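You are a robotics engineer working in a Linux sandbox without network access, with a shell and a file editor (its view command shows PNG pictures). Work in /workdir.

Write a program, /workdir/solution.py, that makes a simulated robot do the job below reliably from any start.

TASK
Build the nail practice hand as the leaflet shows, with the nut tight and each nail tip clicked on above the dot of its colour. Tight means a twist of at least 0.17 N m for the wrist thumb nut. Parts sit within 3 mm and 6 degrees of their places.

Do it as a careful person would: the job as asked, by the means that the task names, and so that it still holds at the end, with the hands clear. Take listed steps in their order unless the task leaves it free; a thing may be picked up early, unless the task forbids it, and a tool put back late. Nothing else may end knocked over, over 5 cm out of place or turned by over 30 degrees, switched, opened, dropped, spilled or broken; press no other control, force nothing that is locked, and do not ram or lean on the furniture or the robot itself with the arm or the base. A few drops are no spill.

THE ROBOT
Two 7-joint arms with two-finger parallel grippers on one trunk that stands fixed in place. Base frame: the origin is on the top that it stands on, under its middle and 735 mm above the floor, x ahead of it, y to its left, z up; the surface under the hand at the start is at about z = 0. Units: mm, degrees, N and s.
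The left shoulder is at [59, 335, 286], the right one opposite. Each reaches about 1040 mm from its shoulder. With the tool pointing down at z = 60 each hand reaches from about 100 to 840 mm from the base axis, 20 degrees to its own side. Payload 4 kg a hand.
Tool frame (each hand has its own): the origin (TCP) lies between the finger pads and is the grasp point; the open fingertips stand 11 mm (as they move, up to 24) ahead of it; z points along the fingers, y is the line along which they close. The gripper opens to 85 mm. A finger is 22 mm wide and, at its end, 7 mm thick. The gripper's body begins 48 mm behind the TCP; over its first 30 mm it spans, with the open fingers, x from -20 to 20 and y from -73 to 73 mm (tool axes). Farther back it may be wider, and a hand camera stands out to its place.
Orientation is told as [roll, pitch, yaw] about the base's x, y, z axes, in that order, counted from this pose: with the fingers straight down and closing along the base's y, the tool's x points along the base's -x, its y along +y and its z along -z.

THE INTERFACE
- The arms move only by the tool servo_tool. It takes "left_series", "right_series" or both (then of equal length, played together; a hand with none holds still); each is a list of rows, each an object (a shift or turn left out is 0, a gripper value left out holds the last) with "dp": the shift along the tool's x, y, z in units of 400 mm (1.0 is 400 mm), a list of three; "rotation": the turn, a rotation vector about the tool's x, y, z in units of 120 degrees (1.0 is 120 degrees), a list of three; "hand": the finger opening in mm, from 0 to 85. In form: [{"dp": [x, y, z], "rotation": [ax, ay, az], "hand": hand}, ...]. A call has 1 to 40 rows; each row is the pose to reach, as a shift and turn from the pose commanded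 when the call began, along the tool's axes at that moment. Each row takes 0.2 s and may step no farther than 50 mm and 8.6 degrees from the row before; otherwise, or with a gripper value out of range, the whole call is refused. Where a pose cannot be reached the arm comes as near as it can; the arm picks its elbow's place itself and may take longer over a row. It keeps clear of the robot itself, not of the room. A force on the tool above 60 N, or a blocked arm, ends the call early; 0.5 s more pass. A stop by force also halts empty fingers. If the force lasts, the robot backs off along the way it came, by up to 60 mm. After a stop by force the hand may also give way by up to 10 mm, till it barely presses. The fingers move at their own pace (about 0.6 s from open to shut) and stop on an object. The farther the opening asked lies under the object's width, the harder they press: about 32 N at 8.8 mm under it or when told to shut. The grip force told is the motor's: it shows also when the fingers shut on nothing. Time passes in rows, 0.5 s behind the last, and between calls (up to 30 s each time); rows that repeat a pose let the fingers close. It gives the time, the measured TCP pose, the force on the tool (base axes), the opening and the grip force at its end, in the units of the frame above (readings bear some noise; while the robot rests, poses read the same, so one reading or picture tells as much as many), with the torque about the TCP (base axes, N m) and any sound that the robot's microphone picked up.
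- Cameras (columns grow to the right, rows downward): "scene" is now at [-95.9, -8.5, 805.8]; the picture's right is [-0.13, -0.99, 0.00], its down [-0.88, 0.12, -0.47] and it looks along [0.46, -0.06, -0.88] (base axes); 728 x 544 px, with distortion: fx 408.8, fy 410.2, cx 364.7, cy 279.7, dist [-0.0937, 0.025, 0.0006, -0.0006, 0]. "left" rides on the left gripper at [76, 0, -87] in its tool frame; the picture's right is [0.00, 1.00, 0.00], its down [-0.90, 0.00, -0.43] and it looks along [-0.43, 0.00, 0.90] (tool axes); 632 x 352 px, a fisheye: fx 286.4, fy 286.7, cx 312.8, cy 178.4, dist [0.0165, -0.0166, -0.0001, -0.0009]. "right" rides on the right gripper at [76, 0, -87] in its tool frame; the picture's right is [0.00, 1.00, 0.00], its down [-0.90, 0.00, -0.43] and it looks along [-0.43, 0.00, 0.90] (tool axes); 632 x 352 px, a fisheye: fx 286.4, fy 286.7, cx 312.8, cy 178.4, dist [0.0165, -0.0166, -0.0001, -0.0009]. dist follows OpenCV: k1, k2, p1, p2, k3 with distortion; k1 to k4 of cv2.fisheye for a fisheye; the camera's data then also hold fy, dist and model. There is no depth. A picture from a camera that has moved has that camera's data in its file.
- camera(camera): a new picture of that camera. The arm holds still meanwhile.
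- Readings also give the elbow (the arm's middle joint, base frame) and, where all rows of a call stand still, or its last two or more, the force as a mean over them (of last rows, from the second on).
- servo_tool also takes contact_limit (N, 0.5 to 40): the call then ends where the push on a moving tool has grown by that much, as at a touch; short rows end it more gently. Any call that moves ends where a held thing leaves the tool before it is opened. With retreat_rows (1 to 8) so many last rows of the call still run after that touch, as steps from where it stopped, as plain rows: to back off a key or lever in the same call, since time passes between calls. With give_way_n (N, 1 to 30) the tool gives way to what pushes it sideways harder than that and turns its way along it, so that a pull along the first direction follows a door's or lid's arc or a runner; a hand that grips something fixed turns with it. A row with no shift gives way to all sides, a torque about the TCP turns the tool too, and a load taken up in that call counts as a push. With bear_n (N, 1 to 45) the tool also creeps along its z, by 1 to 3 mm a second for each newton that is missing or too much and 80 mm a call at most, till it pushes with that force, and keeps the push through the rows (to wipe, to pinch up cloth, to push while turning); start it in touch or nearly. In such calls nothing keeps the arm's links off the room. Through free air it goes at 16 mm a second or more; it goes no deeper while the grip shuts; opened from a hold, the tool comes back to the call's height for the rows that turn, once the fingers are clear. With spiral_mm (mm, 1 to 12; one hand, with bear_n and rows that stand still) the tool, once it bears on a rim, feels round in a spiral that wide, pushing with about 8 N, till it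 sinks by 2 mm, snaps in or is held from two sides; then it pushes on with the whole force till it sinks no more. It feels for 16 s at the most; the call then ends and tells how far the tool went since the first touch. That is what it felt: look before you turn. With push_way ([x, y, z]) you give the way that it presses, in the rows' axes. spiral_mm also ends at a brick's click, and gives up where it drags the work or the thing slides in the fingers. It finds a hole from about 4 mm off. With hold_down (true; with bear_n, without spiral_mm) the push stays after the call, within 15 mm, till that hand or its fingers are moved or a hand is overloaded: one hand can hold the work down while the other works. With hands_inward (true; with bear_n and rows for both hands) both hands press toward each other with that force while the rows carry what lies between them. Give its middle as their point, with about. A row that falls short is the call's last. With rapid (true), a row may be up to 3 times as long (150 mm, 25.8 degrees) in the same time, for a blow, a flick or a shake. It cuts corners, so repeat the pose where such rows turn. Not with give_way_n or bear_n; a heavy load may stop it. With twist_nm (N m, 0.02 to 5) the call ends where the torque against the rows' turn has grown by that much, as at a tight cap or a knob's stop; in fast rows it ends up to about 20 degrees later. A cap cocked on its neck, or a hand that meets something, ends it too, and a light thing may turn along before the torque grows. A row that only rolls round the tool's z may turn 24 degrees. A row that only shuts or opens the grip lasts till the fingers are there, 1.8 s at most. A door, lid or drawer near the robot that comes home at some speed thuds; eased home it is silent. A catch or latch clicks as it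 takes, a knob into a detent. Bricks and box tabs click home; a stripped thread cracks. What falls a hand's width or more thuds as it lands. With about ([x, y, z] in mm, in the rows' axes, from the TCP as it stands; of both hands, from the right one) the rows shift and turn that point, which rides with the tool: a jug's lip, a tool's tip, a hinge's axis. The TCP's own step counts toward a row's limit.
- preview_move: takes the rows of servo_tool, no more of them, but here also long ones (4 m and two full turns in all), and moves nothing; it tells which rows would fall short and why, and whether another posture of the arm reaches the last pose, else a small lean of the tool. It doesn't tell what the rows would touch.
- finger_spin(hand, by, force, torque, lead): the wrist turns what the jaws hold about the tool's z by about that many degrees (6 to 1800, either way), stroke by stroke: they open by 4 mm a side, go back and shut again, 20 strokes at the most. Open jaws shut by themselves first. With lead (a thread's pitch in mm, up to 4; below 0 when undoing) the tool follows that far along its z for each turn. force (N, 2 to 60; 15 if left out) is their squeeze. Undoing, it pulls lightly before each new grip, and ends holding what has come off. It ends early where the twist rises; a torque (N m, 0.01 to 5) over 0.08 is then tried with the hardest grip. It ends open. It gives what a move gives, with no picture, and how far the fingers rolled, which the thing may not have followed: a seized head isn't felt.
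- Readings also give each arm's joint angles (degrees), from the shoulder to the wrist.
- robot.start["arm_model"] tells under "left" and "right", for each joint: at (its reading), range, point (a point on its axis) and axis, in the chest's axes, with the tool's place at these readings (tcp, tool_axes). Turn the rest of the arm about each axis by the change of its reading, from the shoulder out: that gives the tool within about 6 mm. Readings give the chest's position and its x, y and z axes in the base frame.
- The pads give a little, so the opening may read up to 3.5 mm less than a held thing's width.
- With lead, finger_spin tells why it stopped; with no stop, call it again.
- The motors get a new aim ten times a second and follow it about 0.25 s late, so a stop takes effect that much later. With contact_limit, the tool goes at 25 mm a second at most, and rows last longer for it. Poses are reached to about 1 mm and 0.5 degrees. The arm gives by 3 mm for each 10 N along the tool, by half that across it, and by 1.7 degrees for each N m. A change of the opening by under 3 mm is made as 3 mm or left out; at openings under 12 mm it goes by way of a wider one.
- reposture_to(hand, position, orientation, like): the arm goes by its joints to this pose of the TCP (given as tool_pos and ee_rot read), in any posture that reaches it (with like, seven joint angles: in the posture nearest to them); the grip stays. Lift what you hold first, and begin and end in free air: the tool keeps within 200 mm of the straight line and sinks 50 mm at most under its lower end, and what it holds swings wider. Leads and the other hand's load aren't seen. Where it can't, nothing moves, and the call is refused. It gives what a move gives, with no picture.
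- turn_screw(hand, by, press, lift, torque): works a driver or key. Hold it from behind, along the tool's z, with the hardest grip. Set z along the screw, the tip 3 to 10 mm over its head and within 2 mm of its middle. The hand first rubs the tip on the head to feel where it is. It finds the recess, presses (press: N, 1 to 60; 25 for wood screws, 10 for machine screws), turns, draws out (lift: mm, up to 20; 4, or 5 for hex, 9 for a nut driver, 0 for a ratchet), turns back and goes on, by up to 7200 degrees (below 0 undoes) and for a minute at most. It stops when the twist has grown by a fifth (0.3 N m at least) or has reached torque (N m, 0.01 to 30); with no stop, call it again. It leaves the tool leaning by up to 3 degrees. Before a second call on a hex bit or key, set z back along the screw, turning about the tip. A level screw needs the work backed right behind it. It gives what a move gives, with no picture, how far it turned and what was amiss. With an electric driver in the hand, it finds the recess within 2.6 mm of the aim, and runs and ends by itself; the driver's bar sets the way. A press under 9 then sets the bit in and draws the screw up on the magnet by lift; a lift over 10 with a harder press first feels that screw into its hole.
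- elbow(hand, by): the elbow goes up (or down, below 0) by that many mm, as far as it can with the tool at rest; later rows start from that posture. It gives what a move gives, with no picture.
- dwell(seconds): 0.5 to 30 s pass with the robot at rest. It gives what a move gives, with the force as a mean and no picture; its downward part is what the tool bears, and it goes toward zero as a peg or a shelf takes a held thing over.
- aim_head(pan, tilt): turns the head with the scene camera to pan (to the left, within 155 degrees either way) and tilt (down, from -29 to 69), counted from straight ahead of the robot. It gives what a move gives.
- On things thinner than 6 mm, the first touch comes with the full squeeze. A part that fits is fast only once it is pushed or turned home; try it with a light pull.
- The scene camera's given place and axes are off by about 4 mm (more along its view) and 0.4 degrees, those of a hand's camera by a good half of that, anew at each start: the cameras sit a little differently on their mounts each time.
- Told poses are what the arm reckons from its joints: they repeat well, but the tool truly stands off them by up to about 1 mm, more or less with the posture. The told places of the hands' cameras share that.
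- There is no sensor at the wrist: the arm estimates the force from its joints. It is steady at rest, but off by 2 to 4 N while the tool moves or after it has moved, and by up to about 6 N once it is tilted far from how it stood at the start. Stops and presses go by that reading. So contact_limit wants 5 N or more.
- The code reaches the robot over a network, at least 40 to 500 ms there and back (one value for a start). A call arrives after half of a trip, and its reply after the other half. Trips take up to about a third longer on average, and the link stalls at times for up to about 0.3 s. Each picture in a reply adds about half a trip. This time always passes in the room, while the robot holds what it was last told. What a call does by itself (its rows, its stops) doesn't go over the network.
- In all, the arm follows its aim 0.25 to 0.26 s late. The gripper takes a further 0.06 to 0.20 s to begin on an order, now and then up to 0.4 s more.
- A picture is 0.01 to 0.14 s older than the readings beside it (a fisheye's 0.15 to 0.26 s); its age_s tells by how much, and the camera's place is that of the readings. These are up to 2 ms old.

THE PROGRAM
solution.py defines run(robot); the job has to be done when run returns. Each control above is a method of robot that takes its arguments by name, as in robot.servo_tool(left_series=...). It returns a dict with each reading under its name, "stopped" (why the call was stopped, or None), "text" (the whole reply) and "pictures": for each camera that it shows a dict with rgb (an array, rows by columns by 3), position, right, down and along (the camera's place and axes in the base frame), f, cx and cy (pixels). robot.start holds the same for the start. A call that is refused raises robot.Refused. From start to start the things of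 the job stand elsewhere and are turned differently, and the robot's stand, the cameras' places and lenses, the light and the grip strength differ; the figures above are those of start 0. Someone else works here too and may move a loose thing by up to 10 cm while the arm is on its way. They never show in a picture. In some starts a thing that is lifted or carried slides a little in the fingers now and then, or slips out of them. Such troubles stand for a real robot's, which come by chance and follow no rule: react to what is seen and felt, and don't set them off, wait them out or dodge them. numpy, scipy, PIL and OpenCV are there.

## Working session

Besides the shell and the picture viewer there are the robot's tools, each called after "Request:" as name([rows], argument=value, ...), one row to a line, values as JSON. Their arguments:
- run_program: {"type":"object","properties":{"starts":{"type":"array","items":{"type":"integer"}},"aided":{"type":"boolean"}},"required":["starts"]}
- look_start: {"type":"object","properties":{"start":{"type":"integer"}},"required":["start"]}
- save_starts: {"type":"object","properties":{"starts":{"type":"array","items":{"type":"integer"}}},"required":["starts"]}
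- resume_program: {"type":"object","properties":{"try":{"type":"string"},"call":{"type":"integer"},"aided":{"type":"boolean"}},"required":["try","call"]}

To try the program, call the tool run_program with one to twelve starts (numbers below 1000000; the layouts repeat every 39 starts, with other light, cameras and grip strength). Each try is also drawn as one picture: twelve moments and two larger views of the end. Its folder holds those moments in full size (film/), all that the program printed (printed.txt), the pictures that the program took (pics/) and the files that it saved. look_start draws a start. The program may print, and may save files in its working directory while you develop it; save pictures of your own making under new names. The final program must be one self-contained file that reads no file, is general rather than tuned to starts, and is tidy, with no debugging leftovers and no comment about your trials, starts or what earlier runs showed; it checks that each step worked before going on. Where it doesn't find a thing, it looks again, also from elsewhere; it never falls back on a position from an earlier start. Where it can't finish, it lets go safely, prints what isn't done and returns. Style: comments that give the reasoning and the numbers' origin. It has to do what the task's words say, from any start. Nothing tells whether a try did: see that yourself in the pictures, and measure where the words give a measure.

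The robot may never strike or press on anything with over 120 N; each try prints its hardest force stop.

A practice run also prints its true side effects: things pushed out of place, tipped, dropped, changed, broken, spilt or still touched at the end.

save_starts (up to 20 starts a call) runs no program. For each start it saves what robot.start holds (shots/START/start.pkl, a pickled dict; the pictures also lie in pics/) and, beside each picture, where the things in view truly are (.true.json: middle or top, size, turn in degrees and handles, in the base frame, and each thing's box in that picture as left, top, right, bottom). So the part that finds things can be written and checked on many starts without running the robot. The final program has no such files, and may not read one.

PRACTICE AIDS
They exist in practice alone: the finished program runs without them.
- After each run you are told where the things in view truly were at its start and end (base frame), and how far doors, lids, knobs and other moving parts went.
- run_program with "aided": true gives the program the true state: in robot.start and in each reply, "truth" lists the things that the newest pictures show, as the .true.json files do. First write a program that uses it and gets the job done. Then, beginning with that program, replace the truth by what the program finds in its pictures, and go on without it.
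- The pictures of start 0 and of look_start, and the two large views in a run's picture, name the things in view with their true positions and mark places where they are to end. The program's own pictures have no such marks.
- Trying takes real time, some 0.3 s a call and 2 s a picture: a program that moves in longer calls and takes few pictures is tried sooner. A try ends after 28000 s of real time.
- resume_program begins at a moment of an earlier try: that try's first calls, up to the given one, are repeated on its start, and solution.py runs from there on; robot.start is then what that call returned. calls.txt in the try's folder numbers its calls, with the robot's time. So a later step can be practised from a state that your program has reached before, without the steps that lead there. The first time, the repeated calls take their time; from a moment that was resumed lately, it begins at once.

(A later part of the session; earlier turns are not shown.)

Request:
run_program(starts=[10,6,8,3], aided=true)

```text
start 10: the program ran to its end; ended at 843 s after 505 calls; force stops 0; side effects: none; picture: runs/017_start10/film.png
truly, at the start (base frame, mm): practice hand rest middle [277.0, 203.0, 31.0], turned -91.0 degrees; palm piece middle [366.0, 438.0, 16.0], turned -88.0 degrees; practice thumb middle [352.0, -134.0, 12.0], turned -90.0 degrees; practice finger middle [456.0, 205.0, 8.0], turned 31.0 degrees; practice long finger middle [368.0, -85.0, 12.0], turned -90.0 degrees; practice finger middle [361.0, -183.0, 12.0], turned -90.0 degrees; practice little finger middle [354.0, -36.0, 12.0], turned -90.0 degrees; hand back piece middle [361.0, 568.0, 10.0], turned -88.0 degrees; red nail tip middle [241.0, -112.0, 8.0],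 turned -43.0 degrees; white nail tip middle [274.0, -68.0, 8.0], turned -54.0 degrees; pink nail tip middle [236.0, 15.0, 8.0], turned 157.0 degrees; purple nail tip middle [267.0, -258.0, 4.0], turned -58.0 degrees; teal nail tip middle [198.0, -223.0, 4.0], turned 40.0 degrees; wrist thumb nut middle [150.0, 364.0, 7.0], turned 120.0 degrees; practice hand leaflet middle [618.0, 205.0, 133.0], turned -91.0 degrees; finger parts tray middle [335.0, -85.0, 5.0], turned -90.0 degrees
truly, at the end (base frame, mm): practice hand rest middle [277.0, 204.0, 31.0], turned -91.0 degrees; palm piece middle [323.0, 214.0, 26.0], turned -92.0 degrees; practice thumb middle [307.0, 154.0, 34.0], turned -35.0 degrees; practice finger middle [244.0, 177.0, 34.0], turned -67.0 degrees; practice long finger middle [232.0, 207.0, 34.0], turned -83.0 degrees; practice finger middle [243.0, 239.0, 34.0], turned -99.0 degrees; practice little finger middle [260.0, 267.0, 34.0], turned -117.0 degrees; hand back piece middle [323.0, 214.0, 44.0], turned -92.0 degrees; red nail tip middle [291.0, 131.0, 41.0], turned -35.0 degrees; white nail tip middle [186.0, 166.0, 18.0], turned 178.0 degrees; pink nail tip middle [189.0, 201.0, 41.0], turned -83.0 degrees; purple nail tip middle [207.0, 245.0, 42.0], turned -106.0 degrees; teal nail tip middle [234.0, 280.0, 41.0], turned -112.0 degrees; wrist thumb nut middle [325.0, 227.0, 62.0], turned 98.0 degrees; palm parts tray middle [332.0, 505.0, 5.0], turned -88.0 degrees
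truly, parts that move: card reader cancel key slides from 0 (shut) to 2 (open) mm: -0 at the start, -0 to -0 on the way, -0 at the end
0.4] 0.92 0.49 0.36 [206.8 244.5  70.3] yaw -99.6 tilt 0.4 T[207, 244] z71 yaw -99 tilt 0
  peck (0, -1) 2.5 err [ 0.7 -0.2] z 2.5 [ 2.5 -0.4  7. ] then z 2.0 [ 3.7 -1.  10.3] 
  peck (0, -1) 2 err [ 0.4 -0.1] z 1.6 [ 2.8 -0.6  7.4] then z 1.2 [ 3.8 -0.8 10. ] 
  peck (0, -1) 1.5 err [ 0.3 -0.2] z 0.8 [-0.9 -0.6  4.6] then z 0.7 [ 0.9 -0.5  9.6] 
  peck (0, -1) 1 err [-0.1  0.1] z 0.3 [1.6 1.6 5.6] then z -0.0 [2.8 1.7 9.1] 
  peck (0, -1) 0.5 err [ 0.3 -0.2] z 0.3 [0.8 0.8 5.6] then z -0.0 [2.1 0.6 9.5] 
  peck (0, -1) 0 err [-0.1 -0.3] z 0.2 [ 1.9 -0.4  5.4] then z -0.1 [ 3.8 -0.2  9.4] 
  peck (0, -1) -0.5 err [-0.  -0.1] z 0.3 [ 1.5 -0.1  5.6] then z -0.0 [ 3.5 -0.2  9.6] 
  peck (0, -1) -1 err [-0.1 -0.2] z 0.5 [ 1.  -0.4  4.4] then z 0.3 [ 3.1 -0.3  8.9] 
  left purple tip [-0.2  1.6  0.2 -0.   0.  -2.1] 0.86 1.00 T[207, 246] z38 yaw -104 tilt 0 wanted [206.9 244.3  36.5] yaw -99.9 tilt 0.0
== teal tip 464
SLIDE teal tip left (np.float64(40.0), np.float64(0.0))
located teal tip [ 197.9 -223.6   -0.2] yaw 41.0 tilt 0.0 0.98 1.00 0.23 T[198, -223] z0 yaw 40 tilt 0
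  [471] servo_tool stopped in row 5 (left hand): the force on the tool changed by as much as was asked; the commanded pose now lies on the row's line, as far along as the tool got
  pressed -0.5 [1.  1.7 3.4]
  slid [-11.9  12.6   0.    0.    0.   -1. ] [ 2.5 -1.6  3.8]
located teal tip [ 186.9 -210.8   -0.3] yaw 39.9 tilt 0.0 0.98 1.00 0.24 T[187, -210] z0 yaw 40 tilt 0
 holds [('left', array([130., -20.]))]
located teal tip [ 187.  -210.7   -0.5] yaw 39.5 tilt 0.0 0.94 1.00 0.36 T[187, -210] z0 yaw 40 tilt 0
  at grip [ 0.4 -0.3 -0.1  0.1  0.1 -0. ] [-0.5 -0.3  0.7]
  gripped 14.0 35.1 [ 0.1 -0.2  0.   0.   0.  -0.7] 0.88
  rest [276.5 202.6  -0.6] yaw -91.0 tilt 0.0 0.85 0.37 T[277, 204] z0 yaw -91 tilt 0
  base little finger [-0.9  0.8  0.9  0.   0.  -1.7] 0.83 0.53
  in hand [ 0.   0.9 -0. ] [-0.   0.3  0. ] 0.86 0.67 0.47 [233.6 279.   70.3] yaw -116.9 tilt 0.4 T[235, 280] z71 yaw -116 tilt 0
  in hand [ 0.8  1.1 -0.7] [-0.1  0.8  0.9] 0.86 0.71 0.45 [232.9 279.2  69.6] yaw -116.0 tilt 0.8 T[235, 280] z71 yaw -116 tilt 0
  peck (0, 0) 2.5 err [-0.1 -0.6] z 0.3 [ 1.9 -0.4 10.3] then z 0.2 [ 0.8 -0.1 16.4] 
  [501] servo_tool heard: snap
  peck (0, 0) 2 err [-0.4  0.1] z 1.9 [-0.8 -0.1 14.3] then z -1.4 [ 0.1  0.8 15.3] SNAP
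  left teal tip [0.4 0.5 0.1 0.  0.  4.3] 0.93 0.91 T[234, 280] z37 yaw -112 tilt 0 wanted [233.2 278.9  36.5] yaw -117.1 tilt 0.0
calls 506 real 1536 cpu 34 t 842.8

start 6: the program ran to its end; ended at 386 s after 210 calls; force stops 0; side effects: none; picture: runs/017_start6/film.png
truly, at the start (base frame, mm): practice hand rest middle [542.0, 34.0, 31.0], turned -171.0 degrees; palm piece middle [791.0, 3.0, 16.0], turned 170.0 degrees; practice thumb middle [216.0, -52.0, 12.0], turned -180.0 degrees; practice finger middle [376.0, -44.0, 12.0], turned 166.0 degrees; practice long finger middle [313.0, -130.0, 12.0], turned -87.0 degrees; practice finger middle [167.0, -61.0, 12.0], turned -180.0 degrees; practice little finger middle [314.0, -54.0, 12.0], turned -180.0 degrees; hand back piece middle [919.0, -20.0, 10.0], turned 170.0 degrees; red nail tip middle [166.0, 192.0, 4.0], turned -48.0 degrees; white nail tip middle [330.0, 62.0, 8.0], turned 171.0 degrees; pink nail tip middle [368.0, 67.0, 8.0], turned 107.0 degrees; purple nail tip middle [265.0, 35.0, 8.0], turned -180.0 degrees; teal nail tip middle [100.0, 45.0, 4.0], turned -105.0 degrees; wrist thumb nut middle [981.0, 74.0, 11.0], turned -134.0 degrees; practice hand leaflet middle [462.0, -307.0, 133.0], turned -179.0 degrees; finger parts tray middle [265.0, -35.0, 5.0], turned -180.0 degrees
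truly, at the end (base frame, mm): practice hand rest middle [542.0, 34.0, 31.0], turned -171.0 degrees; palm piece middle [560.0, -10.0, 26.0], turned -171.0 degrees; practice thumb middle [498.0, -5.0, 34.0], turned -116.0 degrees; practice finger middle [509.0, 61.0, 34.0], turned -150.0 degrees; practice long finger middle [537.0, 79.0, 34.0], turned -166.0 degrees; practice finger middle [571.0, 73.0, 34.0], turned 180.0 degrees; practice little finger middle [602.0, 62.0, 34.0], turned 162.0 degrees; hand back piece middle [919.0, -20.0, 10.0], turned 170.0 degrees; red nail tip middle [166.0, 192.0, 4.0], turned -48.0 degrees; white nail tip middle [330.0, 62.0, 8.0], turned 171.0 degrees; pink nail tip middle [368.0, 67.0, 8.0], turned 107.0 degrees; purple nail tip middle [265.0, 35.0, 8.0], turned -180.0 degrees; teal nail tip middle [100.0, 45.0, 4.0], turned -105.0 degrees; wrist thumb nut middle [981.0, 74.0, 11.0], turned -134.0 degrees; day cream jar middle [370.0, -590.0, 217.0], turned -180.0 degrees; payment card middle [490.0, -550.0, 185.0], turned 90.0 degrees
truly, parts that move: card reader enter key slides from 0 (shut) to 2 (open) mm: -0 at the start, -0 to -0 on the way, -0 at the end
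 in row 6 (left hand): the force on the tool changed by as much as was asked; the commanded pose now lies on the row's line, as far along as the tool got
  down 0.6 [ 0.6  0.1  0.6 -0.1 -0.   0.2] [0.6 0.9 3. ] [-0.2  0.   0. ]
  left finger [ 1.   0.3  0.6  0.  -0.   0.4] 0.83 1.00 T[571, 73] z26 yaw -180 tilt 0 wanted [569.4  74.3  26. ] yaw 179.5 tilt 0.0
== long finger 172
SLIDE long finger left (np.float64(-87.0), np.float64(0.0))
located long finger [ 312.5 -129.4    5. ] yaw -87.6 tilt 0.0 0.91 1.00 0.39 T[313, -130] z4 yaw -87 tilt 0
  [179] servo_tool stopped in row 5 (left hand): the force on the tool changed by as much as was asked; the commanded pose now lies on the row's line, as far along as the tool got
  pressed -0.9 [0.4 0.7 4.3]
  slid [ 0.5 11.4  0.   0.   0.   0.6] [-1.5 -2.7  4.9]
located long finger [ 313.1 -118.4    4.8] yaw -87.5 tilt 0.0 0.91 1.00 0.37 T[314, -119] z4 yaw -87 tilt 0
 holds [('left', array([3., 0.]))]
located long finger [ 312.5 -119.     4.6] yaw -87.4 tilt 0.0 0.92 1.00 0.38 T[314, -119] z4 yaw -87 tilt 0
  at grip [ 0.2  0.  -0.  -0.1 -0.  -0. ] [0.  2.5 0.3]
  gripped 17.7 34.1 [-0.2 -0.3  0.   0.   0.   0. ] 0.93
  rest [541.3  34.3  -0.1] yaw -171.4 tilt 0.0 0.89 0.42 T[542, 34] z0 yaw -171 tilt 0
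  base palm [ 0.6  0.3  0.2  0.  -0.  -0.1] 0.73 0.21
  in hand [ 0.2 -0.2  0. ] [-0.  -0.1 -0.1] 0.90 0.80 0.39 [536.2  79.8  69.7] yaw -165.6 tilt 0.2 T[537, 79] z69 yaw -165 tilt 0
  in hand [-0.1 -0.2  0.5] [-0.3  0.2 -0.1] 0.90 0.80 0.37 [536.3  79.6  70.1] yaw -165.6 tilt 0.4 T[537, 79] z69 yaw -165 tilt 0
  down 0.6 [ 0.2 -0.3  0.6  0.2  0.1  0.1] [-0.6  0.7  5.4] [-0.2 -0.1  0. ]
  left long finger [ 0.7  0.   1.4  0.   0.  -0.2] 0.82 1.00 T[537, 79] z26 yaw -166 tilt 0 wanted [536.   79.5  26. ] yaw -165.5 tilt 0.0
== back 206
TROUBLE stuck
== back 211
TROUBLE stuck
Traceback (most recent call last):
  File "solution.py", line 1740, in run
    try: _run(rec)
         ~~~~^^^^^
  File "solution.py", line 1706, in run
    step(cell,'back',PALM_ON_REST.raised(BLOCK_TOP),None,None,0)
    ~~~~^^^^^^^^^^^^^^^^^^^^^^^^^^^^^^^^^^^^^^^^^^^^^^^^^^^^^^^^
  File "solution.py", line 1675, in step
    print('==',kind,len(REC.log));part,holds=fetch(cell,kind,seat);arm=holds[0].arm
                                             ~~~~~^^^^^^^^^^^^^^^^
  File "solution.py", line 1658, in fetch
    if not st: raise Trouble('stuck')
               ^^^^^^^^^^^^^^^^^^^^^^
<run_path>.Trouble: stuck

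calls 211 real 527 cpu 50 t 385.7

start 8: the program ran to its end; ended at 904 s after 451 calls; force stops 0; side effects: none; picture: runs/017_start8/film.png
truly, at the start (base frame, mm): practice hand rest middle [313.0, 226.0, 31.0], turned -89.0 degrees; palm piece middle [442.0, 435.0, 16.0], turned -89.0 degrees; practice thumb middle [235.0, 63.0, 8.0], turned -13.0 degrees; practice finger middle [500.0, 168.0, 8.0], turned 67.0 degrees; practice long finger middle [432.0, -105.0, 12.0], turned 113.0 degrees; practice finger middle [411.0, -183.0, 12.0], turned -90.0 degrees; practice little finger middle [404.0, -36.0, 12.0], turned -90.0 degrees; hand back piece middle [441.0, 565.0, 10.0], turned -89.0 degrees; red nail tip middle [281.0, -7.0, 8.0], turned 149.0 degrees; white nail tip middle [301.0, -208.0, 8.0], turned -65.0 degrees; pink nail tip middle [265.0, -260.0, 4.0], turned -142.0 degrees; purple nail tip middle [239.0, -209.0, 4.0], turned 51.0 degrees; teal nail tip middle [298.0, -81.0, 8.0], turned -153.0 degrees; wrist thumb nut middle [240.0, 564.0, 7.0], turned -63.0 degrees; practice hand leaflet middle [664.0, 217.0, 133.0], turned -91.0 degrees; finger parts tray middle [385.0, -85.0, 5.0], turned -90.0 degrees
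truly, at the end (base frame, mm): practice hand rest middle [312.0, 224.0, 31.0], turned -89.0 degrees; palm piece middle [358.0, 236.0, 26.0], turned -89.0 degrees; practice thumb middle [345.0, 175.0, 34.0], turned -31.0 degrees; practice finger middle [284.0, 193.0, 35.0], turned -72.0 degrees; practice long finger middle [268.0, 225.0, 34.0], turned -83.0 degrees; practice finger middle [277.0, 257.0, 34.0], turned -98.0 degrees; practice little finger middle [292.0, 287.0, 34.0], turned -116.0 degrees; hand back piece middle [359.0, 236.0, 44.0], turned -87.0 degrees; red nail tip middle [331.0, 151.0, 41.0], turned -32.0 degrees; white nail tip middle [250.0, 181.0, 41.0], turned -66.0 degrees; pink nail tip middle [224.0, 220.0, 41.0], turned -83.0 degrees; purple nail tip middle [240.0, 262.0, 42.0], turned -95.0 degrees; teal nail tip middle [267.0, 300.0, 42.0], turned -128.0 degrees; wrist thumb nut middle [392.0, 242.0, 57.0], turned -90.0 degrees; palm parts tray middle [410.0, 501.0, 5.0], turned -89.0 degrees
 yaw -98.1 tilt 0.3 T[240, 264] z70 yaw -97 tilt 0
  in hand [ 0.1 -0.  -0.7] [-0.1 -0.3  0.4] 0.92 0.68 0.38 [239.5 263.2  69.3] yaw -97.7 tilt 0.4 T[240, 264] z70 yaw -97 tilt 0
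  peck (0, -1) 2.5 err [-0.2 -0.3] z 2.3 [-1.  -0.5 12.4] then z 0.2 [-1.2 -0.9 14.7] 
  peck (0, -1) 2 err [ 0.1 -0.7] z 0.0 [0.7 1.7 6.7] then z -0.4 [ 0.7  1.7 14.9] 
  peck (0, -1) 1.5 err [-0.5 -0.5] z -0.3 [-0.7  1.8  6.4] then z -0.4 [-0.3  0.7 13.1] 
  peck (0, -1) 1 err [0.  0.5] z -0.3 [-0.6  0.9  8.5] then z -0.4 [-0.6  0.7 14.2] 
  peck (0, -1) 0.5 err [ 0.1 -0.3] z -0.4 [ 0.  -0.2  8.3] then z -0.4 [-0.  -0.5 14. ] 
  peck (0, -1) 0 err [-0.3  0.2] z -0.4 [-0.5  0.1  7.3] then z -0.5 [-0.7 -0.  12.8] 
  peck (0, -1) -0.5 err [ 0.  -0.3] z -0.5 [ 1.  -0.3  7.6] then z -0.6 [ 0.7 -0.4 13.7] 
  peck (0, -1) -1 err [ 0.4 -0.4] z -0.3 [0.5 0.1 7.9] then z -0.5 [ 0.3  0.  13.6] 
  left purple tip [-0.5  0.3  0.3  0.   0.   1.6] 0.94 1.00 T[240, 263] z38 yaw -95 tilt 0 wanted [240.5 261.6  36.5] yaw -98.1 tilt 0.0
== teal tip 404
 holds [('right', array([-63.,   0.]))]
located teal tip [297.8 -81.2   4.3] yaw -152.4 tilt 0.0 0.98 1.00 0.24 T[298, -81] z4 yaw -153 tilt 0
  at grip [-0.5 -0.4  0.  -0.3 -0.1  0.2] [-3.  -2.5  1.7]
  gripped 14.0 33.5 [ 0.3 -0.5 -0.  -0.  -0.  -1.4] 0.77
  rest [311.3 224.3  -0.3] yaw -88.7 tilt 0.0 0.91 0.41 T[312, 224] z0 yaw -89 tilt 0
  base little finger [ 0.3  0.2  0.   0.   0.  -0.1] 0.91 0.64
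  in hand [-0.   0.1 -0. ] [-0.   0.2  0.1] 0.87 0.49 0.41 [266.4 298.6  69.6] yaw -114.8 tilt 0.4 T[266, 298] z69 yaw -114 tilt 0
  in hand [ 0.1  0.2 -0.4] [0.  1.8 0.4] 0.89 0.48 0.42 [266.2 298.6  69.2] yaw -114.4 tilt 1.9 T[266, 298] z69 yaw -114 tilt 0
  peck (0, 0) 2.5 err [0.3 0.3] z 1.6 [1.7 0.7 6.3] then z 1.6 [2.6 1.3 9. ] 
  peck (0, 0) 2 err [-0.5 -0.1] z 1.5 [1.4 0.4 5.5] then z 1.5 [1.6 0.8 7.8] 
  peck (0, 0) 1.5 err [ 0.3 -0.2] z 1.5 [0.3 1.3 4.5] then z 1.5 [1.6 1.3 7.3] 
  peck (0, 0) 1 err [ 0.2 -0.3] z 1.7 [ 1.4 -0.4  6. ] then z 1.6 [1.8 0.3 8.5] 
  peck (0, 0) 0.5 err [0.1 0. ] z 1.5 [1.  0.6 5.8] then z 1.3 [0.4 0.6 7.9] 
  peck (0, 0) 0 err [-0.3  0.5] z 1.5 [0.9 0.3 6.5] then z 1.4 [1.2 0.7 8.9] 
  peck (0, 0) -0.5 err [-0.4 -0.6] z 1.5 [0.6 0.4 6.4] then z 1.3 [0.1 0.4 8.6] 
  peck (0, 0) -1 err [-0.4  0.4] z 1.5 [0.8 1.5 5.7] then z 1.4 [1.4 1.7 8. ] 
  left teal tip [ 0.4  2.   0.  -0.  -0.  -7.3] 0.85 1.00 T[267, 300] z38 yaw -128 tilt 0 wanted [265.  298.9  36.5] yaw -114.8 tilt 0.0
calls 452 real 1906 cpu 31 t 903.7

start 3: the program ran to its end; ended at 1051 s after 533 calls; force stops 0; side effects: none; picture: runs/017_start3/film.png
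truly, at the start (base frame, mm): practice hand rest middle [554.0, 59.0, 31.0], turned 4.0 degrees; palm piece middle [775.0, -86.0, 16.0], turned -178.0 degrees; practice thumb middle [216.0, -52.0, 12.0], turned 180.0 degrees; practice finger middle [371.0, -39.0, 12.0], turned 150.0 degrees; practice long finger middle [265.0, -68.0, 12.0], turned 180.0 degrees; practice finger middle [167.0, -61.0, 12.0], turned -180.0 degrees; practice little finger middle [314.0, -54.0, 12.0], turned 180.0 degrees; hand back piece middle [905.0, -82.0, 10.0], turned -178.0 degrees; red nail tip middle [292.0, 55.0, 8.0], turned 175.0 degrees; white nail tip middle [186.0, 54.0, 8.0], turned -131.0 degrees; pink nail tip middle [363.0, 35.0, 8.0], turned -180.0 degrees; purple nail tip middle [239.0, 34.0, 8.0], turned 102.0 degrees; teal nail tip middle [91.0, 37.0, 4.0], turned 22.0 degrees; wrist thumb nut middle [731.0, 165.0, 7.0], turned -97.0 degrees; practice hand leaflet middle [500.0, -307.0, 133.0], turned -177.0 degrees; finger parts tray middle [265.0, -35.0, 5.0], turned 180.0 degrees
truly, at the end (base frame, mm): practice hand rest middle [555.0, 58.0, 31.0], turned 4.0 degrees; palm piece middle [540.0, 104.0, 26.0], turned 5.0 degrees; practice thumb middle [601.0, 94.0, 34.0], turned 60.0 degrees; practice finger middle [588.0, 33.0, 36.0], turned 21.0 degrees; practice long finger middle [557.0, 14.0, 34.0], turned 11.0 degrees; practice finger middle [525.0, 22.0, 34.0], turned -4.0 degrees; practice little finger middle [495.0, 36.0, 34.0], turned -21.0 degrees; hand back piece middle [540.0, 103.0, 44.0], turned 4.0 degrees; red nail tip middle [624.0, 80.0, 42.0], turned 48.0 degrees; white nail tip middle [602.0, -1.0, 43.0], turned 28.0 degrees; pink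 nail tip middle [565.0, -28.0, 41.0], turned 10.0 degrees; purple nail tip middle [523.0, -14.0, 42.0], turned 4.0 degrees; teal nail tip middle [91.0, 37.0, 4.0], turned 22.0 degrees; wrist thumb nut middle [533.0, 136.0, 57.0], turned 169.0 degrees; day cream jar middle [370.0, -590.0, 217.0], turned -180.0 degrees; payment card middle [490.0, -550.0, 185.0], turned 90.0 degrees
truly, parts that move: card reader enter key slides from 0 (shut) to 2 (open) mm: -0 at the start, -0 to -0 on the way, -0 at the end; card reader cancel key slides from 0 (shut) to 2 (open) mm: -0 at the start, -0 to -0 on the way, -0 at the end
] yaw 10.3 tilt 3.7 T[563, -29] z69 yaw 11 tilt 1
  peck (0, 1) 2.5 err [ 0.2 -0.3] z 1.0 [-2.8 -0.3  5. ] then z 0.8 [-2.8  0.3  8.1] 
  peck (0, 1) 2 err [ 0.2 -0. ] z 1.1 [ 0.3 -0.3  5.7] then z 1.0 [-0.7  0.3  8.5] 
  peck (0, 1) 1.5 err [0.4 0.3] z 0.9 [1.  0.  4.9] then z 0.8 [ 0.7 -0.   7.6] 
  peck (0, 1) 1 err [-0.5  0.5] z 0.9 [-1.3  0.3  5.8] then z 0.8 [-2.5  0.5  9.8] 
  [466] servo_tool heard: snap
  peck (0, 1) 0.5 err [-0.2  0.8] z -0.1 [-2.3 -1.5  8.4] then z -0.2 [-3.1 -1.2 11.9] 
  peck (0, 1) 0 err [0.  0.5] z -0.0 [-2.7 -2.1  5.7] then z -0.1 [-3.4 -1.   9. ] 
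  peck (0, 1) -0.5 err [-0.2  0.6] z 0.3 [ 1.9 -1.2  6.2] then z 0.2 [ 1.2 -0.8  8.9] 
  peck (0, 1) -1 err [-0.3  0.9] z 0.1 [-1.5 -2.4  5.5] then z -0.0 [-2.4 -1.2  8.9] 
  left pink tip [ 0.8  0.8  0.4 -0.  -0.  -0.2] 0.87 1.00 T[565, -29] z37 yaw 10 tilt 0 wanted [564.6 -29.8  36.5] yaw 10.0 tilt 0.0
== purple tip 481
 holds [('left', array([-168.,    0.]))]
located purple tip [238.8  33.7   4.2] yaw 102.3 tilt 0.0 0.94 1.00 0.35 T[239, 34] z4 yaw 102 tilt 0
  at grip [ 0.2 -0.5 -0.2  0.1  0.1 -0.2] [-0.7  1.4 -1.1]
  gripped 13.9 43.4 [-0.5 -0.1 -0.  -0.   0.   1.2] 0.90
  rest [555.6  57.7  -0.1] yaw 4.1 tilt 0.0 0.92 0.43 T[555, 58] z0 yaw 4 tilt 0
  base finger [ 0.6  1.4  0.7 -0.   0.   0.9] 0.92 0.50
  in hand [ 0.5 -0.1  0.1] [ 0.  -0.1 -0.3] 0.73 0.48 0.54 [520.4 -15.7  70.6] yaw -4.9 tilt 0.2 T[520, -16] z70 yaw -6 tilt 0
  in hand [0.3 0.1 0.1] [ 0.1 -6.7 -2.3] 0.79 0.53 0.48 [520.7 -15.5  70.6] yaw -7.0 tilt 6.8 T[520, -16] z70 yaw -6 tilt 0
  peck (0, -1) 2.5 err [0.1 0.1] z 2.4 [-1.8  1.4  9.5] then z 2.4 [-1.2  1.7 12.3] 
  peck (0, -1) 2 err [0.  0.3] z 2.2 [0.3 1.9 9.4] then z 2.2 [-0.9  2.5 12.7] 
  peck (0, -1) 1.5 err [0.1 0.3] z 0.9 [-0.5  1.8  5.8] then z 0.8 [-1.4  2.6  8.1] 
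  peck (0, -1) 1 err [ 0.  -0.5] z 0.7 [-1.2  0.7  5.1] then z 0.6 [-1.1  0.8  8.2] 
  peck (0, -1) 0.5 err [-0.  -0.1] z 1.0 [-0.1  1.9  3.9] then z 0.9 [-0.4  2.   9.1] 
  peck (0, -1) 0 err [ 0.2 -0.4] z 0.6 [-1.5 -0.8  6.2] then z 0.5 [-1.9  0.2  8.5] 
  peck (0, -1) -0.5 err [-0.2  0.1] z 0.7 [-2.   0.4  6.5] then z 0.6 [-2.9  0.9  9.2] 
  peck (0, -1) -1 err [-0.4 -0.2] z 0.6 [-1.   2.2  5.8] then z 0.6 [-2.2  2.6  8.9] 
  left purple tip [ 1.5  0.8  0.  -0.   0.   6.1] 0.93 1.00 T[523, -14] z38 yaw 4 tilt 0 wanted [521.3 -15.7  36.5] yaw -5.0 tilt 0.0
== teal tip 529
TROUBLE stuck
== teal tip 532
TROUBLE stuck
== teal tip 533
TROUBLE stuck
calls 534 real 2357 cpu 64 t 1047.9
```

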